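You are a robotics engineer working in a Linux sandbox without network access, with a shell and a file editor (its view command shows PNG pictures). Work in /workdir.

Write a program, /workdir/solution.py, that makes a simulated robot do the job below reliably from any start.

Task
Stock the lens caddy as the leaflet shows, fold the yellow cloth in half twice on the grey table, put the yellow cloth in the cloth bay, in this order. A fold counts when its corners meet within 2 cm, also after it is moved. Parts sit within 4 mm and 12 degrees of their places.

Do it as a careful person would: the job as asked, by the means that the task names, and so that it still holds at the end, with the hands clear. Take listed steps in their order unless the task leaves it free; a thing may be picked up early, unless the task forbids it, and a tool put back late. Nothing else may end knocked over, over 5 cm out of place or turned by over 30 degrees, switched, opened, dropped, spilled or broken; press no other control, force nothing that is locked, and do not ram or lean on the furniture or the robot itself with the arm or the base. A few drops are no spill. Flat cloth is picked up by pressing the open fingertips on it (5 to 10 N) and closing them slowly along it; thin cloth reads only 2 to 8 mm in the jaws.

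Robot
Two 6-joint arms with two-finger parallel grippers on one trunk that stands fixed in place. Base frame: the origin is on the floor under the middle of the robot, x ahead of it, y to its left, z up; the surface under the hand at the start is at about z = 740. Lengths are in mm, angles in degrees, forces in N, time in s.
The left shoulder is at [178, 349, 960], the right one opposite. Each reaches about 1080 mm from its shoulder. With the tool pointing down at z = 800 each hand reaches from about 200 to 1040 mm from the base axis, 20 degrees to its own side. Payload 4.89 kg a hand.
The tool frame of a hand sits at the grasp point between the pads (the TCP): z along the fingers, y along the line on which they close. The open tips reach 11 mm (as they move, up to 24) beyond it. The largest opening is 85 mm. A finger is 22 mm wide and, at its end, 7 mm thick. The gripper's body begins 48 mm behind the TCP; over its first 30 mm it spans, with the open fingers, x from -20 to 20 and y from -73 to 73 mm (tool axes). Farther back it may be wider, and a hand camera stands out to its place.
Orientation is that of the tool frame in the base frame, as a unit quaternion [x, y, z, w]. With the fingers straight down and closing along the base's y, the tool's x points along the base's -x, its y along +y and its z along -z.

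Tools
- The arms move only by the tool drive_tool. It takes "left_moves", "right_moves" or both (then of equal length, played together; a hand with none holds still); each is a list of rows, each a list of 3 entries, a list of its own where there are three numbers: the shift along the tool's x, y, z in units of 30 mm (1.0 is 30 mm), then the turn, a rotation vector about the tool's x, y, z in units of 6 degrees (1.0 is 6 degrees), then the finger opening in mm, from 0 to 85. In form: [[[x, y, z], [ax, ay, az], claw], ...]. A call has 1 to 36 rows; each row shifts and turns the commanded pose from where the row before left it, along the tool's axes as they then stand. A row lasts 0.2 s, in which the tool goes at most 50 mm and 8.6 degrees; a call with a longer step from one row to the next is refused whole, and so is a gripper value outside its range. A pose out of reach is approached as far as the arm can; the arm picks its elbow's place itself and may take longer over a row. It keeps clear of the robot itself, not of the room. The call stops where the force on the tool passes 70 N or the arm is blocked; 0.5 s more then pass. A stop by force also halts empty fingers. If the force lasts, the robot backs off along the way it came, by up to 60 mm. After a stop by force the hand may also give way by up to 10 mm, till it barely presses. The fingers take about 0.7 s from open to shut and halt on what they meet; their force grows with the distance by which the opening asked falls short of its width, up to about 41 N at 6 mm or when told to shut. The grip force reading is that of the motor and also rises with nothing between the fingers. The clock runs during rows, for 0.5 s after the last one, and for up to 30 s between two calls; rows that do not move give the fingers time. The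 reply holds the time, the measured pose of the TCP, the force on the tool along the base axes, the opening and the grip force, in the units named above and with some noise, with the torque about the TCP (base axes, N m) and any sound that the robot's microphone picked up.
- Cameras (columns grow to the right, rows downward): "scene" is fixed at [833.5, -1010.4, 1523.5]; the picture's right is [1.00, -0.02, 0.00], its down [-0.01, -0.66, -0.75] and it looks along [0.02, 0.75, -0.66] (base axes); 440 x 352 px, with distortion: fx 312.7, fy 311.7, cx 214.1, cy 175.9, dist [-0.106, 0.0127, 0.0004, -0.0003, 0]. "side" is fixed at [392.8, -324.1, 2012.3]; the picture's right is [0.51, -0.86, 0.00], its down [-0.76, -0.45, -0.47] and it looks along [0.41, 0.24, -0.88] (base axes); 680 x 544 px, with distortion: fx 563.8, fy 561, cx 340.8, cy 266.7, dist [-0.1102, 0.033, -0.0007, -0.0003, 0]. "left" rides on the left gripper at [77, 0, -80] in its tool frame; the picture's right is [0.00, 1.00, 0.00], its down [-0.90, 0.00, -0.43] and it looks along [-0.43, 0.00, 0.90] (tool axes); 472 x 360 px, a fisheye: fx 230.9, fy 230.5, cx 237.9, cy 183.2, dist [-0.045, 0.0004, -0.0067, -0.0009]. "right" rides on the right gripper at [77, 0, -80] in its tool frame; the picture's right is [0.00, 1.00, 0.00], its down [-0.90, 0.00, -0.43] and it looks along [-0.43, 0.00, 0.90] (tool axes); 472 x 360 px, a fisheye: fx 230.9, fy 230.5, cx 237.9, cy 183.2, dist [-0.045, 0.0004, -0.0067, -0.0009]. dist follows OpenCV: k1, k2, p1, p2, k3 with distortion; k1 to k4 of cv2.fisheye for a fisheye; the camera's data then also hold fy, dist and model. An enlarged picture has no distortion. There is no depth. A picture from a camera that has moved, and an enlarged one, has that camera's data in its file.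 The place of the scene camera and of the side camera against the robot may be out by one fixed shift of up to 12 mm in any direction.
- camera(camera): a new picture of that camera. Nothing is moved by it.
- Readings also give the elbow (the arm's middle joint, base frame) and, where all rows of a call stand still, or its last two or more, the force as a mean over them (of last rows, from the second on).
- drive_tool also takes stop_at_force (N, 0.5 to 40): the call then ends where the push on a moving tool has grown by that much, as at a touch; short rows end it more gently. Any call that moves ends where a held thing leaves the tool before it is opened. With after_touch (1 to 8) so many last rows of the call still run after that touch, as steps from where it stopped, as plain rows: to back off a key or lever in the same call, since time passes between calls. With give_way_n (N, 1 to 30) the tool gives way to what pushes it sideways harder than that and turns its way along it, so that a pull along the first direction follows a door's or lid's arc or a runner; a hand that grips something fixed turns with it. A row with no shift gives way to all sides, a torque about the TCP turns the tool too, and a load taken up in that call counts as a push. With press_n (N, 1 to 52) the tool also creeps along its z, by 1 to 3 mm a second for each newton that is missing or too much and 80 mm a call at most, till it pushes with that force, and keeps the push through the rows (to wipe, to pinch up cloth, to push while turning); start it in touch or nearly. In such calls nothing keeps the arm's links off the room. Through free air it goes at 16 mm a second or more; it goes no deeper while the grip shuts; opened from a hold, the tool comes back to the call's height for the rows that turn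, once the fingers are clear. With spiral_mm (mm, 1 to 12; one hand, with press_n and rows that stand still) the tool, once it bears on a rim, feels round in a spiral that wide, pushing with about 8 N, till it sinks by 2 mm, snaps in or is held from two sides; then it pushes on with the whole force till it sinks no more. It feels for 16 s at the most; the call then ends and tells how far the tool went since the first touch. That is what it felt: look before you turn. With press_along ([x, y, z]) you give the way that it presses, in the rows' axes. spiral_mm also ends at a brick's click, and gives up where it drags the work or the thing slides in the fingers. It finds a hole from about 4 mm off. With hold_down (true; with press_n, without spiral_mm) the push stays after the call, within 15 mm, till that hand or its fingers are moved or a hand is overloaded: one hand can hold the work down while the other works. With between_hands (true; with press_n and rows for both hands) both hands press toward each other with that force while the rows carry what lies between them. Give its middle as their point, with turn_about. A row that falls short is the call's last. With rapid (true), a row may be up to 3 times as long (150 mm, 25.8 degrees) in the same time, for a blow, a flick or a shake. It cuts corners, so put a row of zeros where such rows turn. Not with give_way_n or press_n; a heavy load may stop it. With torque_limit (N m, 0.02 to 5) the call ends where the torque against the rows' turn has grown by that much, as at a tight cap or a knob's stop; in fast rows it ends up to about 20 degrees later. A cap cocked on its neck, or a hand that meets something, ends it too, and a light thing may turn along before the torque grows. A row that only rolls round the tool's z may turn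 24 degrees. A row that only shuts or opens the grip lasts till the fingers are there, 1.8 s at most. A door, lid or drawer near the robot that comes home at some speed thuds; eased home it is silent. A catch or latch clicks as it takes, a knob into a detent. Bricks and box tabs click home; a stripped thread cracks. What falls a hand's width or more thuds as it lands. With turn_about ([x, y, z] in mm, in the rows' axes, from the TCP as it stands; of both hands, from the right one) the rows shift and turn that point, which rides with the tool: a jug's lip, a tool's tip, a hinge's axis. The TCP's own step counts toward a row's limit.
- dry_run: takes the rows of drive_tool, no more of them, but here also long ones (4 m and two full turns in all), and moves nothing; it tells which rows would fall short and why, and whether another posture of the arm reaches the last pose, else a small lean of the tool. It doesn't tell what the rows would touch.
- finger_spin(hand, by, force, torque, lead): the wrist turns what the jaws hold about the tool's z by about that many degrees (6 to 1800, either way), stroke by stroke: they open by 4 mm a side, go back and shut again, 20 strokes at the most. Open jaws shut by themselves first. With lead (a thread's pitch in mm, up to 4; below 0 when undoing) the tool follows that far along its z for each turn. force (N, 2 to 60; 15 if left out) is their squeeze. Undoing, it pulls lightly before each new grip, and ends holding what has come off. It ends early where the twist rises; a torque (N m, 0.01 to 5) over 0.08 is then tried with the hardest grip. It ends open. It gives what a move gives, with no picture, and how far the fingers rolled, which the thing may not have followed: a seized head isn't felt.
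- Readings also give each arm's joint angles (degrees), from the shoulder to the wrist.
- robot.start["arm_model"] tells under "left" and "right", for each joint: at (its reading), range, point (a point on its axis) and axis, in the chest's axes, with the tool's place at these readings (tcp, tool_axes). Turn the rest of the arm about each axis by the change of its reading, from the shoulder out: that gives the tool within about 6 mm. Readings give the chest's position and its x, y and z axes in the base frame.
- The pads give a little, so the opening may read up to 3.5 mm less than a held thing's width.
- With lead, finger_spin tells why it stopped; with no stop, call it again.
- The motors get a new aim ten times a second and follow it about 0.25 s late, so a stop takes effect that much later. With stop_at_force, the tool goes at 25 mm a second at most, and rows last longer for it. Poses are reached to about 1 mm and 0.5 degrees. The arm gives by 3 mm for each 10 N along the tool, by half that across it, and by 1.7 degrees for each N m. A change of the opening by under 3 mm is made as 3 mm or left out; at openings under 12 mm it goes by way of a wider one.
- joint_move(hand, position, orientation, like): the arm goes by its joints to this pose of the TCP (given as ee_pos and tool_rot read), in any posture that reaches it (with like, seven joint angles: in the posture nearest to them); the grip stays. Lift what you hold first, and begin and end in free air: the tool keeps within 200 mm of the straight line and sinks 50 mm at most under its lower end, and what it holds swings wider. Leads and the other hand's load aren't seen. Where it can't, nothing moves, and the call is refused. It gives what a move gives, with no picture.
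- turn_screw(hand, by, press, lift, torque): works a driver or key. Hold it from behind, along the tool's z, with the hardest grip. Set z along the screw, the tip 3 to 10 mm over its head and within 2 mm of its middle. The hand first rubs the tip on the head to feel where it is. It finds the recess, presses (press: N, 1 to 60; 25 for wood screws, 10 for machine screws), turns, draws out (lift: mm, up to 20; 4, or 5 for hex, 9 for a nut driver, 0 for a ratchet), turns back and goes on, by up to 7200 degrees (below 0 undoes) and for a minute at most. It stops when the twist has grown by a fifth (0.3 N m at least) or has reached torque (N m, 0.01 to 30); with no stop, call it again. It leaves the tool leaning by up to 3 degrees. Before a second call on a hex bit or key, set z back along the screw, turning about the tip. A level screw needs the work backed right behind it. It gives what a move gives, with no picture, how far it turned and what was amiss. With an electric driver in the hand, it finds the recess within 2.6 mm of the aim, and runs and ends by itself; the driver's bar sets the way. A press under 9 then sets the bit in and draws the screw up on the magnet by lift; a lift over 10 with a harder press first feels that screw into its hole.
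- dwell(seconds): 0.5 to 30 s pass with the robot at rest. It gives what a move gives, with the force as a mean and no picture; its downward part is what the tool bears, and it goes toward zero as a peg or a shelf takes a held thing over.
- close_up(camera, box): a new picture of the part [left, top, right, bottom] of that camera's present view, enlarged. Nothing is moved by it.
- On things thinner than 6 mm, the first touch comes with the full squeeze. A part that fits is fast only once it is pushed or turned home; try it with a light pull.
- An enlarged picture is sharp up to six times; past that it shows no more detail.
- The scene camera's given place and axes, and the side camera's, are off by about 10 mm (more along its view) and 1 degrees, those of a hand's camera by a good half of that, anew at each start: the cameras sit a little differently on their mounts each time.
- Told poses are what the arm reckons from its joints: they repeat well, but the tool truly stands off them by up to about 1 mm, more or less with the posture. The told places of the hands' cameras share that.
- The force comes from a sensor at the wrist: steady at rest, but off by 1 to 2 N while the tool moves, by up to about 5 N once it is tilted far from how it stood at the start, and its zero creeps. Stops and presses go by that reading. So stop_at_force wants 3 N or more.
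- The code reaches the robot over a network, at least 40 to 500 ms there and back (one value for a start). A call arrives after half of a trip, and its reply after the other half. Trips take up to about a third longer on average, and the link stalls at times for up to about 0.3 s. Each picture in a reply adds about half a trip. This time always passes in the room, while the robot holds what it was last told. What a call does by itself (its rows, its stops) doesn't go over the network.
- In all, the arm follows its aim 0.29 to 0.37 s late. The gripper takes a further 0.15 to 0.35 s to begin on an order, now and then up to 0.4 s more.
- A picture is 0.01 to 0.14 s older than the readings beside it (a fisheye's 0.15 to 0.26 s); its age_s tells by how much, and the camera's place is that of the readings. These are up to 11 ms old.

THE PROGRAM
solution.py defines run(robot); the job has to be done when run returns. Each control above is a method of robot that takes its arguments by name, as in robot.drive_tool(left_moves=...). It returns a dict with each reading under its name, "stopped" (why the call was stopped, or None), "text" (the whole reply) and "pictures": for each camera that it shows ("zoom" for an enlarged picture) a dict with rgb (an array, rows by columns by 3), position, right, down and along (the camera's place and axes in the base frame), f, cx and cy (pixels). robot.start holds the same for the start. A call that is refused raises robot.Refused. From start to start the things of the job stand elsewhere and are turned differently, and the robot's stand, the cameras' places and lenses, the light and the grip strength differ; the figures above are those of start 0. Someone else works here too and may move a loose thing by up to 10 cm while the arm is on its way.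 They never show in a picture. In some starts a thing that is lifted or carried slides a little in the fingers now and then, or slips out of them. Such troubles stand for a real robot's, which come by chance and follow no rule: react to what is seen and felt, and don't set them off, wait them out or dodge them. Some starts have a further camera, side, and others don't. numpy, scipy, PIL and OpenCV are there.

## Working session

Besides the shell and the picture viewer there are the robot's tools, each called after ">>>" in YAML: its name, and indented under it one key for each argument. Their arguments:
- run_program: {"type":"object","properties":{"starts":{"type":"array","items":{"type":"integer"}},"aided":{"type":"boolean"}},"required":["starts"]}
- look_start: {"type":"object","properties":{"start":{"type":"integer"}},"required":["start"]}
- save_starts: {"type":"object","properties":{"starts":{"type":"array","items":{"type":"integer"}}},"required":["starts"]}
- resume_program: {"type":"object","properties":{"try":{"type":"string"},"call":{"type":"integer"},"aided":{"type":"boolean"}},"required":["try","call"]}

Start 0 reads:
time_s: 0.0
left_ee_pos: [361.2, 659.0, 993.6]
left_tool_rot: [0.0, 1.0, 0.0, 0.0]
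left_force: [0.0, 0.0, 0.0]
left_moment: [0.0, 0.0, 0.0]
left_gripper_width: 85.3
left_grip_force: 0.0
left_joint angles: [-58.8, -14.6, 0.0, 124.8, 110.2, 90.0, -58.8]
left_elbow: [11.0, 325.2, 1371.0]
right_ee_pos: [658.0, -114.9, 987.5]
right_tool_rot: [0.0, 1.0, 0.0, 0.0]
right_force: [0.0, 0.0, 0.0]
right_moment: [0.0, 0.0, 0.0]
right_gripper_width: 85.3
right_grip_force: 0.0
right_joint angles: [15.5, 25.5, 0.0, 81.5, 106.9, 90.0, 15.5]
right_elbow: [233.8, -364.0, 1344.0]
chest position: [0.1, -0.0, 960.0]
chest axes: [[1.0, 0.0, 0.0], [0.0, 1.0, 0.0], [0.0, 0.0, 1.0]]
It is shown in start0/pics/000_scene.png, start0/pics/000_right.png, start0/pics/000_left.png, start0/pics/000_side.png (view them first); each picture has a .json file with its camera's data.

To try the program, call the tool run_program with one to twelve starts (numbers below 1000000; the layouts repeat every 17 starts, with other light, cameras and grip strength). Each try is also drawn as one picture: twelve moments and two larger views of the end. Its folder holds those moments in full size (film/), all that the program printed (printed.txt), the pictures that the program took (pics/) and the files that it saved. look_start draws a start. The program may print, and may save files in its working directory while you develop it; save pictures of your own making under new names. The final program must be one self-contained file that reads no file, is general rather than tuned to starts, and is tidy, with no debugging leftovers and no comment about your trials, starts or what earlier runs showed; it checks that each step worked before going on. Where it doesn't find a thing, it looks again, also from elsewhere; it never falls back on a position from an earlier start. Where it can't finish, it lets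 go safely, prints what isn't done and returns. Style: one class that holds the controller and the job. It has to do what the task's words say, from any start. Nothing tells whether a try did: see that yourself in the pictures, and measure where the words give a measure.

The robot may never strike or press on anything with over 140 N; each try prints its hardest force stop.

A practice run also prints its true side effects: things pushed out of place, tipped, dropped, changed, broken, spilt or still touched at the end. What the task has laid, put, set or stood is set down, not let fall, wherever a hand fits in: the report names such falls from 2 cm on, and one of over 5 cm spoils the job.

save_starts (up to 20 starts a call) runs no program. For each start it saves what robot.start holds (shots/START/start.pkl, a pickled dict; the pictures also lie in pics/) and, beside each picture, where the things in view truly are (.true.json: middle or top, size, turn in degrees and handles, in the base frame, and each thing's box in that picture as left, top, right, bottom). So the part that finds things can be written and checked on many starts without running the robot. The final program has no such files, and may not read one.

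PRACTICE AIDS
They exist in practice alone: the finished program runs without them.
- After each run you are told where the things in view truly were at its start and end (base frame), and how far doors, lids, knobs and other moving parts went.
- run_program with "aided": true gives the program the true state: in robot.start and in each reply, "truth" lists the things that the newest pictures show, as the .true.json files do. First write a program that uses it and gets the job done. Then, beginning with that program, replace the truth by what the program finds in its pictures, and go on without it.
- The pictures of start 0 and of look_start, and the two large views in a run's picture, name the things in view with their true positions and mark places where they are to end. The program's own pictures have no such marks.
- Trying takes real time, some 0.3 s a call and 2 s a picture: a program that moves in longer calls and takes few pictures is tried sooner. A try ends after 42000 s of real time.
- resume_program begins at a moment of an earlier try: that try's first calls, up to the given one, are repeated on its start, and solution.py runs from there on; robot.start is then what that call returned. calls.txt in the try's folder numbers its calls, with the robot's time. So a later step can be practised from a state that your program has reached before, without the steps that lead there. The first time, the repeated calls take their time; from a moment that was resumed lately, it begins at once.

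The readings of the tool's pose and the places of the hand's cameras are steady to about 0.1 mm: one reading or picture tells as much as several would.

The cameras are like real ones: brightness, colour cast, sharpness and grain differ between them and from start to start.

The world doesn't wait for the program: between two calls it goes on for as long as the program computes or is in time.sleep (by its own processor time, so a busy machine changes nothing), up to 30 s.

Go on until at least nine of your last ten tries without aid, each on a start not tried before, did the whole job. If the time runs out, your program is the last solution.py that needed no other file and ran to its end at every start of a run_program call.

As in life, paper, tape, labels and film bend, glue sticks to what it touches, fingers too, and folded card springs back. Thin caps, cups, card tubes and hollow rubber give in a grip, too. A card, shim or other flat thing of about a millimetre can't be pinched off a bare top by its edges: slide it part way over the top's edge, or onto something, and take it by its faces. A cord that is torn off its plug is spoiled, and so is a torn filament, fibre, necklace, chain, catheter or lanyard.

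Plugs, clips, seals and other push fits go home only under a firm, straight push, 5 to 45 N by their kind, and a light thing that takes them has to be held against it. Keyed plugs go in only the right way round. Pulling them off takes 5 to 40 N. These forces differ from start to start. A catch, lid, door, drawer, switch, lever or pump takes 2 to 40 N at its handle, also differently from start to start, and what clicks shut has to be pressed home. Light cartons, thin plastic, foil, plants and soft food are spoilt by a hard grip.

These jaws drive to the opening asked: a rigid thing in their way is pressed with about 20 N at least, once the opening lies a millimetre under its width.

```bash
cd /workdir; ls -laR . | head -50; cat start0/pics/*.json; nproc; free -g; python3 -c "import cv2, scipy, numpy; print(cv2.__version__, scipy.__version__, numpy.__version__)"; pip list 2>/dev/null
```

```text
.:
total 16
drwxr-xr-x  4 agent agent 4096 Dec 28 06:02 .
drwxr-xr-x 22 root  root  4096 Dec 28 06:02 ..
drwxr-xr-x  2 agent agent 4096 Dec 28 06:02 pics
drwxr-xr-x  3 agent agent 4096 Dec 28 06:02 start0

./pics:
total 8
drwxr-xr-x 2 agent agent 4096 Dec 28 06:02 .
drwxr-xr-x 4 agent agent 4096 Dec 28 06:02 ..

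./start0:
total 12
drwxr-xr-x 3 agent agent 4096 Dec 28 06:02 .
drwxr-xr-x 4 agent agent 4096 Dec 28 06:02 ..
drwxr-xr-x 2 agent agent 4096 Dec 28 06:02 pics

./start0/pics:
total 1184
drwxr-xr-x 2 agent agent   4096 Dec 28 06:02 .
drwxr-xr-x 3 agent agent   4096 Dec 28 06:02 ..
-rw-r--r-- 1 agent agent    272 Jan  1  1970 000_left.json
-rw-r--r-- 1 agent agent 224384 Jan  1  1970 000_left.png
-rw-r--r-- 1 agent agent    272 Jan  1  1970 000_right.json
-rw-r--r-- 1 agent agent 251048 Jan  1  1970 000_right.png
-rw-r--r-- 1 agent agent    273 Jan  1  1970 000_scene.json
-rw-r--r-- 1 agent agent 254515 Jan  1  1970 000_scene.png
-rw-r--r-- 1 agent agent    276 Jan  1  1970 000_side.json
-rw-r--r-- 1 agent agent 448710 Jan  1  1970 000_side.png
{"position": [283.1, 659.6, 1073.6], "right": [0.0013, 1.0, -0.0023], "down": [0.9031, -0.0002, 0.4294], "along": [0.4294, -0.0025, -0.9031], "f": 230.9, "cx": 237.9, "cy": 183.2, "fy": 230.5, "dist": [-0.045, 0.0004, -0.0067, -0.0009], "model": "fisheye", "age_s": 0.225}{"position": [581.1, -114.7, 1067.8], "right": [0.0015, 1.0, -0.0011], "down": [0.9029, -0.0009, 0.4298], "along": [0.4298, -0.0017, -0.9029], "f": 230.9, "cx": 237.9, "cy": 183.2, "fy": 230.5, "dist": [-0.045, 0.0004, -0.0067, -0.0009], "model": "fisheye", "age_s": 0.18}{"position": [833.5, -1010.4, 1523.5], "right": [0.9998, -0.021, 0.0], "down": [-0.0138, -0.656, -0.7547], "along": [0.0158, 0.7545, -0.6561], "f": 312.7, "cx": 214.1, "cy": 175.9, "fy": 311.7, "dist": [-0.106, 0.0127, 0.0004, -0.0003, 0], "model": "radial", "age_s": 0.04}{"position": [392.8, -324.1, 2012.3], "right": [0.5138, -0.8579, 0.0], "down": [-0.7562, -0.4528, -0.4724], "along": [0.4053, 0.2427, -0.8814], "f": 563.8, "cx": 340.8, "cy": 266.7, "fy": 561.0, "dist": [-0.1102, 0.033, -0.0007, -0.0003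, 0], "model": "radial", "age_s": 0.025}2
               total        used        free      shared  buff/cache   available
Mem:               3           0           3           0           0           3
Swap:              0           0           0
4.12.0 1.16.1 2.3.5
```

View /workdir/start0/pics/000_scene.png

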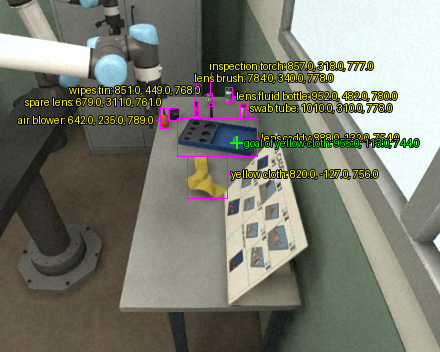

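View /workdir/start0/pics/000_side.png

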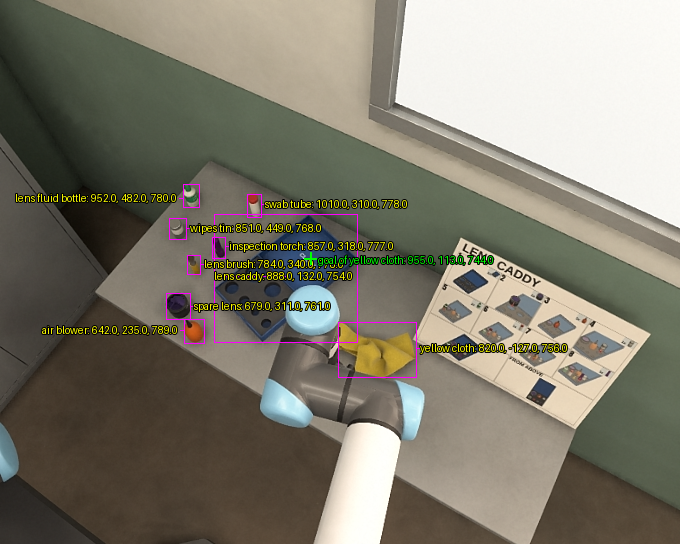

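View /workdir/start0/pics/000_right.png

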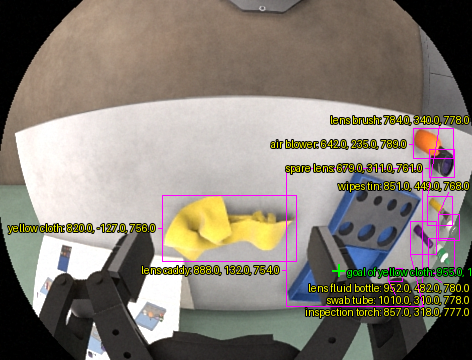

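View /workdir/start0/pics/000_left.png

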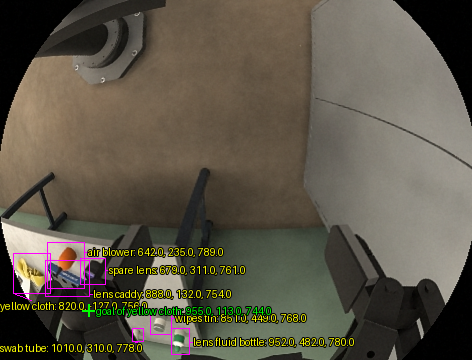

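>>> save_starts:
  starts: [0,1,2,3,4,5,6,7,8,9,10,11,12,13,14,15,16]

```text
shots/0: start.pkl, pics/000_scene.true.json, pics/000_right.true.json, pics/000_left.true.json, pics/000_side.true.json
shots/1: start.pkl, pics/000_scene.true.json, pics/000_right.true.json, pics/000_left.true.json, pics/000_side.true.json
shots/2: start.pkl, pics/000_scene.true.json, pics/000_right.true.json, pics/000_left.true.json, pics/000_side.true.json
shots/3: start.pkl, pics/000_scene.true.json, pics/000_right.true.json, pics/000_left.true.json, pics/000_side.true.json
shots/4: start.pkl, pics/000_scene.true.json, pics/000_right.true.json, pics/000_left.true.json, pics/000_side.true.json
shots/5: start.pkl, pics/000_scene.true.json, pics/000_right.true.json, pics/000_left.true.json, pics/000_side.true.json
shots/6: start.pkl, pics/000_scene.true.json, pics/000_right.true.json, pics/000_left.true.json, pics/000_side.true.json
shots/7: start.pkl, pics/000_scene.true.json, pics/000_right.true.json, pics/000_left.true.json, pics/000_side.true.json
shots/8: start.pkl, pics/000_scene.true.json, pics/000_right.true.json, pics/000_left.true.json, pics/000_side.true.json
shots/9: start.pkl, pics/000_scene.true.json, pics/000_right.true.json, pics/000_left.true.json, pics/000_side.true.json
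shots/10: start.pkl, pics/000_scene.true.json, pics/000_right.true.json, pics/000_left.true.json, pics/000_side.true.json
shots/11: start.pkl, pics/000_scene.true.json, pics/000_right.true.json, pics/000_left.true.json, pics/000_side.true.json
shots/12: start.pkl, pics/000_scene.true.json, pics/000_right.true.json, pics/000_left.true.json, pics/000_side.true.json
shots/13: start.pkl, pics/000_scene.true.json, pics/000_right.true.json, pics/000_left.true.json, pics/000_side.true.json
shots/14: start.pkl, pics/000_scene.true.json, pics/000_right.true.json, pics/000_left.true.json, pics/000_side.true.json
shots/15: start.pkl, pics/000_scene.true.json, pics/000_right.true.json, pics/000_left.true.json, pics/000_side.true.json
shots/16: start.pkl, pics/000_scene.true.json, pics/000_right.true.json, pics/000_left.true.json, pics/000_side.true.json
```

```bash
cd /workdir; ls -la shots/0 shots/0/pics shots/1/pics; cat shots/0/pics/000_scene.true.json; python3 -c "
import pickle
s=pickle.load(open('shots/0/start.pkl','rb'))
for k,v in s.items():
    if k=='pictures':
        for c,p in v.items(): print(c,{a:(b if a!='rgb' else b.shape) for a,b in p.items()})
    else: print(k,repr(v))
"
```

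```text
shots/0:
total 2552
drwxr-xr-x  3 agent agent    4096 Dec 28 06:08 .
drwxr-xr-x 19 agent agent    4096 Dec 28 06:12 ..
drwxr-xr-x  2 agent agent    4096 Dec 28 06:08 pics
-rw-r--r--  1 agent agent 2599346 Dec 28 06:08 start.pkl

shots/0/pics:
total 1204
drwxr-xr-x 2 agent agent   4096 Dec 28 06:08 .
drwxr-xr-x 3 agent agent   4096 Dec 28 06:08 ..
-rw-r--r-- 1 agent agent    272 Jan  1  1970 000_left.json
-rw-r--r-- 1 agent agent 223937 Jan  1  1970 000_left.png
-rw-r--r-- 1 agent agent   1850 Jan  1  1970 000_left.true.json
-rw-r--r-- 1 agent agent    272 Jan  1  1970 000_right.json
-rw-r--r-- 1 agent agent 248517 Jan  1  1970 000_right.png
-rw-r--r-- 1 agent agent   1915 Jan  1  1970 000_right.true.json
-rw-r--r-- 1 agent agent    273 Jan  1  1970 000_scene.json
-rw-r--r-- 1 agent agent 255097 Jan  1  1970 000_scene.png
-rw-r--r-- 1 agent agent   1913 Jan  1  1970 000_scene.true.json
-rw-r--r-- 1 agent agent    276 Jan  1  1970 000_side.json
-rw-r--r-- 1 agent agent 454934 Jan  1  1970 000_side.png
-rw-r--r-- 1 agent agent   1915 Jan  1  1970 000_side.true.json

shots/1/pics:
total 1116
drwxr-xr-x 2 agent agent   4096 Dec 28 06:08 .
drwxr-xr-x 3 agent agent   4096 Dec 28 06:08 ..
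-rw-r--r-- 1 agent agent    272 Jan  1  1970 000_left.json
-rw-r--r-- 1 agent agent 228440 Jan  1  1970 000_left.png
-rw-r--r-- 1 agent agent   1913 Jan  1  1970 000_left.true.json
-rw-r--r-- 1 agent agent    271 Jan  1  1970 000_right.json
-rw-r--r-- 1 agent agent 258947 Jan  1  1970 000_right.png
-rw-r--r-- 1 agent agent   1923 Jan  1  1970 000_right.true.json
-rw-r--r-- 1 agent agent    274 Jan  1  1970 000_scene.json
-rw-r--r-- 1 agent agent 196312 Jan  1  1970 000_scene.png
-rw-r--r-- 1 agent agent   1892 Jan  1  1970 000_scene.true.json
-rw-r--r-- 1 agent agent    277 Jan  1  1970 000_side.json
-rw-r--r-- 1 agent agent 413572 Jan  1  1970 000_side.png
-rw-r--r-- 1 agent agent   1926 Jan  1  1970 000_side.true.json
{"time_s": 0.0, "things": [{"name": "lens caddy", "centre": [888.0, 132.0, 754.0], "size": [182.0, 316.0, 28.0], "yaw": -106.0, "tilt": 0, "foot_top_z": [740.0, 768.0], "box": [177, 118, 257, 156]}, {"name": "spare lens", "centre": [679.0, 311.0, 761.0], "size": [52.0, 52.0, 42.0], "yaw": 109.0, "tilt": 0, "foot_top_z": [740.0, 782.0], "box": [168, 108, 179, 120]}, {"name": "air blower", "centre": [642.0, 235.0, 789.0], "size": [40.0, 40.0, 98.0], "yaw": 8.0, "tilt": 0, "foot_top_z": [740.0, 838.0], "box": [160, 108, 169, 128]}, {"name": "wipes tin", "centre": [851.0, 449.0, 768.0], "size": [31.0, 31.0, 56.0], "yaw": 130.0, "tilt": 0, "foot_top_z": [740.0, 796.0], "box": [207, 93, 212, 106]}, {"name": "lens fluid bottle", "centre": [952.0, 482.0, 780.0], "size": [32.0, 32.0, 80.0], "yaw": 16.0, "tilt": 0, "foot_top_z": [740.0, 820.0], "box": [225, 87, 232, 102]}, {"name": "swab tube", "centre": [1010.0, 310.0, 778.0], "size": [26.0, 26.0, 76.0], "yaw": 74.0, "tilt": 0, "foot_top_z": [740.0, 816.0], "box": [240, 103, 246, 119]}, {"name": "lens brush", "centre":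 [784.0, 340.0, 778.0], "size": [19.0, 19.0, 76.0], "yaw": 14.0, "tilt": 0, "foot_top_z": [740.0, 816.0], "box": [194, 101, 198, 116]}, {"name": "inspection torch", "centre": [857.0, 318.0, 777.0], "size": [22.0, 22.0, 74.0], "yaw": 77.0, "tilt": 0, "foot_top_z": [740.0, 814.0], "box": [209, 103, 213, 119]}, {"name": "yellow cloth", "centre": [820.0, -127.0, 756.0], "corners": [[799.0, -12.0, 742.0], [818.0, -235.0, 774.0], [911.0, -201.0, 741.0], [799.0, -12.0, 742.0]], "top_z": 787.0, "own_corners": [[799.0, -12.0, 742.0], [812.0, -98.0, 741.0], [911.0, -201.0, 741.0], [759.0, -139.0, 741.0]], "lies_open": 0.26, "box": [187, 156, 227, 198]}, {"name": "grey table", "top": [849.0, -55.0, 740.0], "size": [1170.0, 484.0], "yaw": -90.0}, {"name": "cloth bay", "top": [955.0, 113.0, 744.0], "size": [174.0, 170.0], "yaw": -106.0}]}stopped None
text 'time_s: 0.0\nleft_ee_pos: [361.2, 659.0, 993.6]\nleft_tool_rot: [0.0, 1.0, 0.0, 0.0]\nleft_force: [0.0, 0.0, 0.0]\nleft_moment: [0.0, 0.0, 0.0]\nleft_gripper_width: 85.3\nleft_grip_force: 0.0\nleft_joint angles: [-58.8, -14.6, 0.0, 124.8, 110.2, 90.0, -58.8]\nleft_elbow: [11.0, 325.2, 1371.0]\nright_ee_pos: [658.0, -114.9, 987.5]\nright_tool_rot: [0.0, 1.0, 0.0, 0.0]\nright_force: [0.0, 0.0, 0.0]\nright_moment: [0.0, 0.0, 0.0]\nright_gripper_width: 85.3\nright_grip_force: 0.0\nright_joint angles: [15.5, 25.5, 0.0, 81.5, 106.9, 90.0, 15.5]\nright_elbow: [233.8, -364.0, 1344.0]\nchest position: [0.1, -0.0, 960.0]\nchest axes: [[1.0, 0.0, 0.0], [0.0, 1.0, 0.0], [0.0, 0.0, 1.0]]'
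time_s 0.0
left_ee_pos [361.2, 659.0, 993.6]
left_tool_rot [0.0, 1.0, 0.0, 0.0]
left_force [0.0, 0.0, 0.0]
left_moment [0.0, 0.0, 0.0]
left_gripper_width 85.3
left_grip_force 0.0
left_joint angles [-58.8, -14.6, 0.0, 124.8, 110.2, 90.0, -58.8]
left_elbow [11.0, 325.2, 1371.0]
right_ee_pos [658.0, -114.9, 987.5]
right_tool_rot [0.0, 1.0, 0.0, 0.0]
right_force [0.0, 0.0, 0.0]
right_moment [0.0, 0.0, 0.0]
right_gripper_width 85.3
right_grip_force 0.0
right_joint angles [15.5, 25.5, 0.0, 81.5, 106.9, 90.0, 15.5]
right_elbow [233.8, -364.0, 1344.0]
chest position [0.1, -0.0, 960.0]
chest axes [[1.0, 0.0, 0.0], [0.0, 1.0, 0.0], [0.0, 0.0, 1.0]]
scene {'position': array([  833.5, -1010.4,  1523.5]), 'right': array([ 0.9998, -0.021 ,  0.    ]), 'down': array([-0.0138, -0.656 , -0.7547]), 'along': array([ 0.0158,  0.7545, -0.6561]), 'f': 312.7, 'cx': 214.1, 'cy': 175.9, 'fy': 311.7, 'dist': array([-0.106 ,  0.0127,  0.0004, -0.0003,  0.    ]), 'model': 'radial', 'age_s': 0.04, 'rgb': (352, 440, 3)}
right {'position': array([ 581.1, -114.7, 1067.8]), 'right': array([ 0.0015,  1.    , -0.0011]), 'down': array([ 9.029e-01, -9.000e-04,  4.298e-01]), 'along': array([ 0.4298, -0.0017, -0.9029]), 'f': 230.9, 'cx': 237.9, 'cy': 183.2, 'fy': 230.5, 'dist': array([-0.045 ,  0.0004, -0.0067, -0.0009]), 'model': 'fisheye', 'age_s': 0.18, 'rgb': (360, 472, 3)}
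left {'position': array([ 283.1,  659.6, 1073.6]), 'right': array([ 0.0013,  1.    , -0.0023]), 'down': array([ 9.031e-01, -2.000e-04,  4.294e-01]), 'along': array([ 0.4294, -0.0025, -0.9031]), 'f': 230.9, 'cx': 237.9, 'cy': 183.2, 'fy': 230.5, 'dist': array([-0.045 ,  0.0004, -0.0067, -0.0009]), 'model': 'fisheye', 'age_s': 0.225, 'rgb': (360, 472, 3)}
side {'position': array([ 392.8, -324.1, 2012.3]), 'right': array([ 0.5138, -0.8579,  0.    ]), 'down': array([-0.7562, -0.4528, -0.4724]), 'along': array([ 0.4053,  0.2427, -0.8814]), 'f': 563.8, 'cx': 340.8, 'cy': 266.7, 'fy': 561.0, 'dist': array([-0.1102,  0.033 , -0.0007, -0.0003,  0.    ]), 'model': 'radial', 'age_s': 0.025, 'rgb': (544, 680, 3)}
arm_model {'left': {'at': [-58.82, -14.59, 0.0, 124.83, 110.19, 90.0, -58.79], 'range': [[-170.0, 170.0], [-95.0, 112.0], [0.0, 0.0], [2.0, 164.0], [-66.0, 273.0], [-170.0, 170.0], [-175.0, 175.0]], 'point': [[60.0, 420.0, 0.0], [178.1, 348.5, 0.0], [178.1, 348.5, 0.0], [10.6, 324.8, 411.3], [201.0, 639.4, 275.7], [309.7, 573.7, 275.7], [361.4, 659.2, 175.6]], 'axis': [[0.0, 0.0, -1.0], [-0.8555, 0.5178, 0.0], [0.0, 0.0, 0.0], [-0.8555, 0.5178, 0.0], [0.8555, -0.5178, 0.0], [0.5178, 0.8555, -0.0009], [0.0004, 0.0008, 1.0]], 'slides': [False, False, False, False, False, False, False], 'tcp': [361.3, 659.0, 33.6], 'tool_axes': [[-1.0, -0.0004, 0.0004], [-0.0004, 1.0, -0.0008], [-0.0004, -0.0008, -1.0]]}, 'right': {'at': [15.51, 25.48, 0.0, 81.46, 106.93, 89.98, 15.5], 'range': [[-170.0, 170.0], [-95.0, 112.0], [0.0, 0.0], [2.0, 164.0], [-66.0, 273.0], [-170.0, 170.0], [-175.0, 175.0]], 'point': [[60.0, -420.0, 0.0], [23.1, -287.0, 0.0], [23.1, -287.0, 0.0], [234.3, -364.4, 383.7], [595.7, -264.1, 269.5], [561.7, -141.7, 269.5], [658.0, -114.9, 169.5]], 'axis': [[0.0, 0.0, 1.0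], [-0.2674, 0.9636, 0.0], [0.0, 0.0, 0.0], [-0.2674, 0.9636, 0.0], [0.2674, -0.9636, 0.0], [-0.9636, -0.2674, 0.0], [-0.0001, 0.0003, -1.0]], 'slides': [False, False, False, False, False, False, False], 'tcp': [658.0, -114.9, 27.4], 'tool_axes': [[-1.0, -0.0001, 0.0001], [-0.0001, 1.0, 0.0003], [-0.0001, 0.0003, -1.0]]}}
```

```bash
cd /workdir; python3 -c "
import pickle,json,glob
for i in range(17):
    s=pickle.load(open(f'shots/{i}/start.pkl','rb'))
    print('=====',i,s['left_ee_pos'],s['right_ee_pos'],[ (k,s[k]['rgb'].shape, s[k]['position'].tolist()) for k in ('scene','side') if k in s], s['chest position'])
    seen={}
    for f in glob.glob(f'shots/{i}/pics/*.true.json'):
        for t in json.load(open(f))['things']:
            seen[t['name']]=t
    for n,t in sorted(seen.items()):
        print('  ',{k:v for k,v in t.items() if k not in('box','corners','tilt','foot_top_z')})
" | sed "s/'//g; s/\.0//g"
```

```text
===== 0 [361.2, 659, 993.6] [658, -114.9, 987.5] [] [0.1, -0, 960]
   {name: air blower, centre: [642, 235, 789], size: [40, 40, 98], yaw: 8}
   {name: cloth bay, top: [955, 113, 744], size: [174, 170], yaw: -106}
   {name: grey table, top: [849, -55, 740], size: [1170, 484], yaw: -90}
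   {name: inspection torch, centre: [857, 318, 777], size: [22, 22, 74], yaw: 77}
   {name: lens brush, centre: [784, 340, 778], size: [19, 19, 76], yaw: 14}
   {name: lens caddy, centre: [888, 132, 754], size: [182, 316, 28], yaw: -106}
   {name: lens fluid bottle, centre: [952, 482, 780], size: [32, 32, 80], yaw: 16}
   {name: spare lens, centre: [679, 311, 761], size: [52, 52, 42], yaw: 109}
   {name: swab tube, centre: [1010, 310, 778], size: [26, 26, 76], yaw: 74}
   {name: wipes tin, centre: [851, 449, 768], size: [31, 31, 56], yaw: 130}
   {name: yellow cloth, centre: [820, -127, 756], top_z: 787, own_corners: [[799, -12, 742], [812, -98, 741], [911, -201, 741], [759, -139, 741]], lies_open: 0.26}
===== 1 [680.5, 421.4, 1044.8] [611, -167.2, 984.4] [] [-0.1, -0, 960]
   {name: air blower, centre: [508, 126, 789], size: [40, 40, 98], yaw: -51}
   {name: cloth bay, top: [813, 98, 744], size: [174, 170], yaw: -105}
   {name: grey table, top: [699, -155, 740], size: [1170, 484], yaw: -90}
   {name: inspection torch, centre: [868, 274, 777], size: [22, 22, 74], yaw: -145}
   {name: lens brush, centre: [687, 280, 778], size: [19, 19, 76], yaw: 57}
   {name: lens caddy, centre: [747, 116, 754], size: [182, 316, 28], yaw: -105}
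   {name: lens fluid bottle, centre: [516, 258, 780], size: [32, 32, 80], yaw: 106}
   {name: spare lens, centre: [621, 337, 761], size: [52, 52, 42], yaw: -152}
   {name: swab tube, centre: [533, 204, 778], size: [26, 26, 76], yaw: -127}
   {name: wipes tin, centre: [744, 332, 768], size: [31, 31, 56], yaw: -39}
   {name: yellow cloth, centre: [609, -263, 754], top_z: 779, own_corners: [[617, -139, 742], [644, -228, 741], [660, -372, 741], [596, -252, 778]], lies_open: 0.21}
===== 2 [510.2, 232.3, 1085.5] [683, -266.9, 1027.5] [] [0.1, -0.1, 959.8]
   {name: air blower, centre: [735, -4, 789], size: [40, 40, 98], yaw: 119}
   {name: cloth bay, top: [883, 150, 744], size: [174, 170], yaw: -91}
   {name: grey table, top: [749, -155, 740], size: [1170, 484], yaw: -90}
   {name: inspection torch, centre: [861, 303, 777], size: [22, 22, 74], yaw: -105}
   {name: leaflet, centre: [893, -525, 873], size: [420, 193, 265], yaw: -90}
   {name: lens brush, centre: [785, 368, 778], size: [19, 19, 76], yaw: -169}
   {name: lens caddy, centre: [814, 152, 754], size: [182, 316, 28], yaw: -91}
   {name: lens fluid bottle, centre: [581, 194, 780], size: [32, 32, 80], yaw: -120}
   {name: spare lens, centre: [566, 1, 761], size: [52, 52, 42], yaw: -147}
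   {name: swab tube, centre: [595, 300, 778], size: [26, 26, 76], yaw: -64}
   {name: wipes tin, centre: [647, 381, 768], size: [31, 31, 56], yaw: -11}
   {name: yellow cloth, centre: [665, -258, 756], top_z: 789, own_corners: [[654, -147, 743], [656, -233, 741], [717, -368, 743], [676, -225, 764]], lies_open: 0.25}
===== 3 [522.3, 371, 1021.7] [552, -97.5, 1062.4] [] [0.2, -0, 960]
   {name: air blower, centre: [813, 422, 789], size: [40, 40, 98], yaw: 110}
   {name: cloth bay, top: [830, 140, 744], size: [174, 170], yaw: 176}
   {name: grey table, top: [799, -55, 740], size: [1170, 484], yaw: -90}
   {name: inspection torch, centre: [681, 417, 777], size: [22, 22, 74], yaw: 58}
   {name: lens brush, centre: [743, 431, 778], size: [19, 19, 76], yaw: 92}
   {name: lens caddy, centre: [835, 209, 754], size: [182, 316, 28], yaw: 176}
   {name: lens fluid bottle, centre: [791, 492, 780], size: [32, 32, 80], yaw: 76}
   {name: spare lens, centre: [625, 73, 761], size: [52, 52, 42], yaw: -116}
   {name: swab tube, centre: [879, 474, 778], size: [26, 26, 76], yaw: 68}
   {name: wipes tin, centre: [602, 405, 768], size: [31, 31, 56], yaw: 57}
   {name: yellow cloth, centre: [739, -146, 756], top_z: 788, own_corners: [[701, -50, 741], [745, -137, 741], [813, -233, 741], [791, -96, 741]], lies_open: 0.3}
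===== 4 [577.8, 277.5, 999.2] [678.7, -201.1, 1002.9] [] [0, 0, 960]
   {name: air blower, centre: [477, 405, 789], size: [40, 40, 98], yaw: 8}
   {name: cloth bay, top: [774, 203, 744], size: [174, 170], yaw: -89}
   {name: grey table, top: [649, -105, 740], size: [1170, 484], yaw: -90}
   {name: inspection torch, centre: [513, 321, 777], size: [22, 22, 74], yaw: -152}
   {name: leaflet, centre: [793, -475, 873], size: [420, 193, 265], yaw: -90}
   {name: lens brush, centre: [448, 172, 778], size: [19, 19, 76], yaw: -138}
   {name: lens caddy, centre: [705, 203, 754], size: [182, 316, 28], yaw: -89}
   {name: lens fluid bottle, centre: [596, -21, 780], size: [32, 32, 80], yaw: 26}
   {name: spare lens, centre: [494, 17, 761], size: [52, 52, 42], yaw: -1}
   {name: swab tube, centre: [589, 65, 778], size: [26, 26, 76], yaw: 51}
   {name: wipes tin, centre: [457, 327, 768], size: [31, 31, 56], yaw: 104}
   {name: yellow cloth, centre: [551, -170, 754], top_z: 787, own_corners: [[542, -52, 743], [558, -146, 741], [599, -256, 741], [588, -156, 741]], lies_open: 0.3}
===== 5 [676.4, 247, 988.7] [662.1, -323, 1079.6] [] [0, 0.1, 960.3]
   {name: air blower, centre: [633, 121, 789], size: [40, 40, 98], yaw: -175}
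   {name: cloth bay, top: [914, 170, 744], size: [174, 170], yaw: -86}
   {name: grey table, top: [799, -155, 740], size: [1170, 484], yaw: -90}
   {name: inspection torch, centre: [713, -22, 777], size: [22, 22, 74], yaw: 21}
   {name: leaflet, centre: [943, -525, 873], size: [420, 193, 265], yaw: -90}
   {name: lens brush, centre: [624, 51, 778], size: [19, 19, 76], yaw: 107}
   {name: lens caddy, centre: [845, 166, 754], size: [182, 316, 28], yaw: -86}
   {name: lens fluid bottle, centre: [604, 288, 780], size: [32, 32, 80], yaw: 99}
   {name: spare lens, centre: [634, -50, 761], size: [52, 52, 42], yaw: 116}
   {name: swab tube, centre: [777, 333, 778], size: [26, 26, 76], yaw: -30}
   {name: wipes tin, centre: [638, 196, 768], size: [31, 31, 56], yaw: -128}
   {name: yellow cloth, centre: [736, -210, 754], top_z: 792, own_corners: [[701, -98, 742], [749, -161, 741], [813, -267, 741], [758, -213, 749]], lies_open: 0.24}
===== 6 [669.1, 358, 989.6] [527.6, -189.3, 980.9] [] [0.1, 0.2, 960.1]
   {name: air blower, centre: [623, 394, 789], size: [40, 40, 98], yaw: 94}
   {name: cloth bay, top: [806, 89, 744], size: [174, 170], yaw: -172}
   {name: grey table, top: [799, -105, 740], size: [1170, 484], yaw: -90}
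   {name: inspection torch, centre: [809, 433, 777], size: [22, 22, 74], yaw: 118}
   {name: lens brush, centre: [648, 236, 778], size: [19, 19, 76], yaw: -86}
   {name: lens caddy, centre: [796, 157, 754], size: [182, 316, 28], yaw: -172}
   {name: lens fluid bottle, centre: [644, -67, 780], size: [32, 32, 80], yaw: -44}
   {name: spare lens, centre: [637, 132, 761], size: [52, 52, 42], yaw: -7}
   {name: swab tube, centre: [584, 309, 778], size: [26, 26, 76], yaw: -124}
   {name: wipes tin, centre: [688, 397, 768], size: [31, 31, 56], yaw: -44}
   {name: yellow cloth, centre: [737, -190, 755], top_z: 788, own_corners: [[704, -82, 742], [724, -172, 741], [808, -261, 741], [763, -157, 741]], lies_open: 0.26}
===== 7 [607.6, 332.6, 1023.3] [631.6, -210, 1046.9] [] [-0.1, 0.1, 960.1]
   {name: air blower, centre: [458, 265, 789], size: [40, 40, 98], yaw: -65}
   {name: cloth bay, top: [761, 109, 744], size: [174, 170], yaw: -92}
   {name: grey table, top: [649, -205, 740], size: [1170, 484], yaw: -90}
   {name: inspection torch, centre: [660, -79, 777], size: [22, 22, 74], yaw: -178}
   {name: lens brush, centre: [764, 288, 778], size: [19, 19, 76], yaw: -108}
   {name: lens caddy, centre: [692, 111, 754], size: [182, 316, 28], yaw: -92}
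   {name: lens fluid bottle, centre: [461, 137, 780], size: [32, 32, 80], yaw: -122}
   {name: spare lens, centre: [551, -91, 761], size: [52, 52, 42], yaw: 45}
   {name: swab tube, centre: [527, 275, 778], size: [26, 26, 76], yaw: -165}
   {name: wipes tin, centre: [638, 314, 768], size: [31, 31, 56], yaw: 55}
   {name: yellow cloth, centre: [564, -240, 756], top_z: 788, own_corners: [[543, -126, 741], [549, -217, 741], [615, -322, 741], [656, -252, 741]], lies_open: 0.29}
===== 8 [576.9, 345.4, 1063.7] [613.9, -159.9, 992.5] [] [-0, -0, 960]
   {name: air blower, centre: [486, 166, 789], size: [40, 40, 98], yaw: -125}
   {name: cloth bay, top: [809, 181, 744], size: [174, 170], yaw: -112}
   {name: grey table, top: [699, -55, 740], size: [1170, 484], yaw: -90}
   {name: inspection torch, centre: [492, 289, 777], size: [22, 22, 74], yaw: 46}
   {name: leaflet, centre: [843, -425, 873], size: [420, 193, 265], yaw: -90}
   {name: lens brush, centre: [866, 416, 778], size: [19, 19, 76], yaw: -115}
   {name: lens caddy, centre: [745, 207, 754], size: [182, 316, 28], yaw: -112}
   {name: lens fluid bottle, centre: [775, 454, 780], size: [32, 32, 80], yaw: 23}
   {name: spare lens, centre: [653, 470, 761], size: [52, 52, 42], yaw: 121}
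   {name: swab tube, centre: [502, 342, 778], size: [26, 26, 76], yaw: 29}
   {name: wipes tin, centre: [543, 401, 768], size: [31, 31, 56], yaw: 8}
   {name: yellow cloth, centre: [603, -133, 758], top_z: 791, own_corners: [[613, -10, 742], [615, -103, 741], [648, -240, 741], [520, -163, 741]], lies_open: 0.25}
===== 9 [722, 313.8, 992.5] [612.6, -250.9, 1052.8] [] [-0, 0.2, 960]
   {name: air blower, centre: [729, 277, 789], size: [40, 40, 98], yaw: -51}
   {name: cloth bay, top: [809, 54, 744], size: [174, 170], yaw: -82}
   {name: grey table, top: [699, -205, 740], size: [1170, 484], yaw: -90}
   {name: inspection torch, centre: [832, 239, 777], size: [22, 22, 74], yaw: 28}
   {name: lens brush, centre: [479, 200, 778], size: [19, 19, 76], yaw: -29}
   {name: lens caddy, centre: [741, 44, 754], size: [182, 316, 28], yaw: -82}
   {name: lens fluid bottle, centre: [884, 200, 780], size: [32, 32, 80], yaw: -97}
   {name: spare lens, centre: [555, -159, 761], size: [52, 52, 42], yaw: -163}
   {name: swab tube, centre: [534, 224, 778], size: [26, 26, 76], yaw: 165}
   {name: wipes tin, centre: [707, 208, 768], size: [31, 31, 56], yaw: 20}
   {name: yellow cloth, centre: [624, -297, 754], top_z: 784, own_corners: [[562, -198, 743], [619, -264, 741], [724, -345, 741], [615, -261, 762]], lies_open: 0.25}
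===== 10 [553.6, 252.8, 1010.1] [568.3, -171.8, 1058] [] [-0.1, 0.1, 959.9]
   {name: air blower, centre: [569, 117, 789], size: [40, 40, 98], yaw: 112}
   {name: cloth bay, top: [879, 166, 744], size: [174, 170], yaw: -91}
   {name: grey table, top: [749, -155, 740], size: [1170, 484], yaw: -90}
   {name: inspection torch, centre: [705, 337, 777], size: [22, 22, 74], yaw: 134}
   {name: lens brush, centre: [850, 316, 778], size: [19, 19, 76], yaw: -38}
   {name: lens caddy, centre: [810, 168, 754], size: [182, 316, 28], yaw: -91}
   {name: lens fluid bottle, centre: [573, 295, 780], size: [32, 32, 80], yaw: -93}
   {name: spare lens, centre: [570, -39, 761], size: [52, 52, 42], yaw: -64}
   {name: swab tube, centre: [794, 305, 778], size: [26, 26, 76], yaw: -14}
   {name: wipes tin, centre: [643, 316, 768], size: [31, 31, 56], yaw: -83}
   {name: yellow cloth, centre: [666, -228, 755], top_z: 792, own_corners: [[668, -102, 741], [694, -197, 741], [715, -318, 741], [608, -253, 767]], lies_open: 0.23}
===== 11 [564.1, 266.7, 1034.8] [632.8, -279.3, 996.7] [] [0.1, 0.2, 960.1]
   {name: air blower, centre: [614, 99, 789], size: [40, 40, 98], yaw: -22}
   {name: cloth bay, top: [791, 7, 744], size: [174, 170], yaw: 164}
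   {name: grey table, top: [749, -155, 740], size: [1170, 484], yaw: -90}
   {name: inspection torch, centre: [709, 349, 777], size: [22, 22, 74], yaw: 149}
   {name: leaflet, centre: [894, -526, 873], size: [420, 193, 265], yaw: -89}
   {name: lens brush, centre: [842, 306, 778], size: [19, 19, 76], yaw: -110}
   {name: lens caddy, centre: [810, 74, 754], size: [182, 316, 28], yaw: 164}
   {name: lens fluid bottle, centre: [780, 347, 780], size: [32, 32, 80], yaw: -44}
   {name: spare lens, centre: [598, -78, 761], size: [52, 52, 42], yaw: -15}
   {name: swab tube, centre: [570, 320, 778], size: [26, 26, 76], yaw: 78}
   {name: wipes tin, centre: [591, 219, 768], size: [31, 31, 56], yaw: 26}
   {name: yellow cloth, centre: [720, -227, 756], top_z: 787, own_corners: [[699, -112, 742], [712, -198, 741], [811, -301, 741], [659, -239, 741]], lies_open: 0.26}
===== 12 [616.3, 284.1, 991] [614.9, -307.1, 996.2] [] [-0, -0.1, 960]
   {name: air blower, centre: [614, 171, 789], size: [40, 40, 98], yaw: 38}
   {name: cloth bay, top: [867, -22, 744], size: [174, 170], yaw: -146}
   {name: grey table, top: [799, -205, 740], size: [1170, 484], yaw: -90}
   {name: inspection torch, centre: [839, 317, 777], size: [22, 22, 74], yaw: 9}
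   {name: lens brush, centre: [699, 277, 778], size: [19, 19, 76], yaw: -174}
   {name: lens caddy, centre: [828, 35, 754], size: [182, 316, 28], yaw: -146}
   {name: lens fluid bottle, centre: [666, 324, 780], size: [32, 32, 80], yaw: -62}
   {name: spare lens, centre: [610, -14, 761], size: [52, 52, 42], yaw: -55}
   {name: swab tube, centre: [774, 315, 778], size: [26, 26, 76], yaw: -155}
   {name: wipes tin, centre: [817, 261, 768], size: [31, 31, 56], yaw: -158}
   {name: yellow cloth, centre: [770, -277, 756], top_z: 787, own_corners: [[749, -162, 742], [762, -248, 741], [861, -351, 741], [709, -289, 741]], lies_open: 0.26}
===== 13 [565.7, 289.7, 1037.3] [628.4, -282.2, 1085.6] [] [-0, 0, 960.1]
   {name: air blower, centre: [842, 9, 789], size: [40, 40, 98], yaw: 160}
   {name: cloth bay, top: [918, 220, 744], size: [174, 170], yaw: -86}
   {name: grey table, top: [799, -105, 740], size: [1170, 484], yaw: -90}
   {name: inspection torch, centre: [570, 284, 777], size: [22, 22, 74], yaw: 117}
   {name: leaflet, centre: [943, -475, 873], size: [420, 193, 265], yaw: -90}
   {name: lens brush, centre: [603, 360, 778], size: [19, 19, 76], yaw: 131}
   {name: lens caddy, centre: [849, 214, 754], size: [182, 316, 28], yaw: -86}
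   {name: lens fluid bottle, centre: [691, -8, 780], size: [32, 32, 80], yaw: -122}
   {name: spare lens, centre: [620, 156, 761], size: [52, 52, 42], yaw: -5}
   {name: swab tube, centre: [812, 375, 778], size: [26, 26, 76], yaw: 122}
   {name: wipes tin, centre: [877, 406, 768], size: [31, 31, 56], yaw: -119}
   {name: yellow cloth, centre: [721, -200, 753], top_z: 783, own_corners: [[715, -86, 742], [739, -167, 741], [782, -283, 741], [691, -196, 769]], lies_open: 0.23}
===== 14 [545.6, 311.5, 998.5] [533.9, -170.2, 1000.5] [] [-0, -0.1, 960]
   {name: air blower, centre: [720, 374, 789], size: [40, 40, 98], yaw: 106}
   {name: cloth bay, top: [873, 166, 744], size: [174, 170], yaw: -87}
   {name: grey table, top: [799, -155, 740], size: [1170, 484], yaw: -90}
   {name: inspection torch, centre: [601, 266, 777], size: [22, 22, 74], yaw: -4}
   {name: lens brush, centre: [971, 359, 778], size: [19, 19, 76], yaw: -106}
   {name: lens caddy, centre: [804, 162, 754], size: [182, 316, 28], yaw: -87}
   {name: lens fluid bottle, centre: [725, 303, 780], size: [32, 32, 80], yaw: 89}
   {name: spare lens, centre: [812, -44, 761], size: [52, 52, 42], yaw: -108}
   {name: swab tube, centre: [870, 364, 778], size: [26, 26, 76], yaw: 82}
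   {name: wipes tin, centre: [624, 15, 768], size: [31, 31, 56], yaw: -72}
   {name: yellow cloth, centre: [731, -234, 753], top_z: 782, own_corners: [[719, -114, 742], [738, -202, 741], [779, -333, 741], [797, -212, 742]], lies_open: 0.31}
===== 15 [541.1, 272.1, 1086.4] [522.2, -203.4, 991] [] [0.1, -0.1, 959.9]
   {name: air blower, centre: [814, 274, 789], size: [40, 40, 98], yaw: 100}
   {name: cloth bay, top: [850, -18, 744], size: [174, 170], yaw: -180}
   {name: grey table, top: [799, -205, 740], size: [1170, 484], yaw: -90}
   {name: inspection torch, centre: [1009, 257, 777], size: [22, 22, 74], yaw: 54}
   {name: lens brush, centre: [590, 44, 778], size: [19, 19, 76], yaw: -153}
   {name: lens caddy, centre: [850, 51, 754], size: [182, 316, 28], yaw: -180}
   {name: lens fluid bottle, centre: [943, 252, 780], size: [32, 32, 80], yaw: 32}
   {name: spare lens, centre: [681, -87, 761], size: [52, 52, 42], yaw: -4}
   {name: swab tube, centre: [689, 279, 778], size: [26, 26, 76], yaw: -106}
   {name: wipes tin, centre: [603, -16, 768], size: [31, 31, 56], yaw: -131}
   {name: yellow cloth, centre: [770, -277, 756], top_z: 787, own_corners: [[749, -162, 742], [762, -248, 741], [861, -351, 741], [709, -289, 741]], lies_open: 0.26}
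===== 16 [589.8, 438.9, 995.6] [549.8, -110.8, 986.7] [] [0, 0.2, 960]
   {name: air blower, centre: [630, 28, 789], size: [40, 40, 98], yaw: 76}
   {name: cloth bay, top: [822, 239, 744], size: [174, 170], yaw: -79}
   {name: grey table, top: [749, -105, 740], size: [1170, 484], yaw: -90}
   {name: inspection torch, centre: [772, 377, 777], size: [22, 22, 74], yaw: 88}
   {name: lens brush, centre: [676, 447, 778], size: [19, 19, 76], yaw: 105}
   {name: lens caddy, centre: [754, 225, 754], size: [182, 316, 28], yaw: -79}
   {name: lens fluid bottle, centre: [583, 388, 780], size: [32, 32, 80], yaw: -85}
   {name: spare lens, centre: [754, 0, 761], size: [52, 52, 42], yaw: -90}
   {name: swab tube, centre: [848, 399, 778], size: [26, 26, 76], yaw: 71}
   {name: wipes tin, centre: [539, 305, 768], size: [31, 31, 56], yaw: 178}
   {name: yellow cloth, centre: [655, -180, 756], top_z: 793, own_corners: [[628, -82, 741], [621, -166, 741], [731, -279, 741], [585, -177, 741]], lies_open: 0.29}
```

```bash
cd /workdir; python3 -c "
import cv2, numpy as np
for cam,sz in (('scene',(440,352)),('right',(472,360)),('left',(472,360)),('side',(510,408))):
    ims=[]
    for i in range(17):
        im=cv2.imread(f'shots/{i}/pics/000_{cam}.png')
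        if im is None: im=np.zeros((10,10,3),np.uint8)
        im=cv2.resize(im,sz); cv2.putText(im,str(i),(5,25),0,0.8,(0,0,255),2); ims.append(im)
    ims.append(ims[0]*0)
    for k in range(2):
        cv2.imwrite(f'/tmp/m_{cam}{k}.png',np.vstack([np.hstack(ims[k*9+r*3:k*9+r*3+3]) for r in range(3)]))
"
```

```text
(no output)
```

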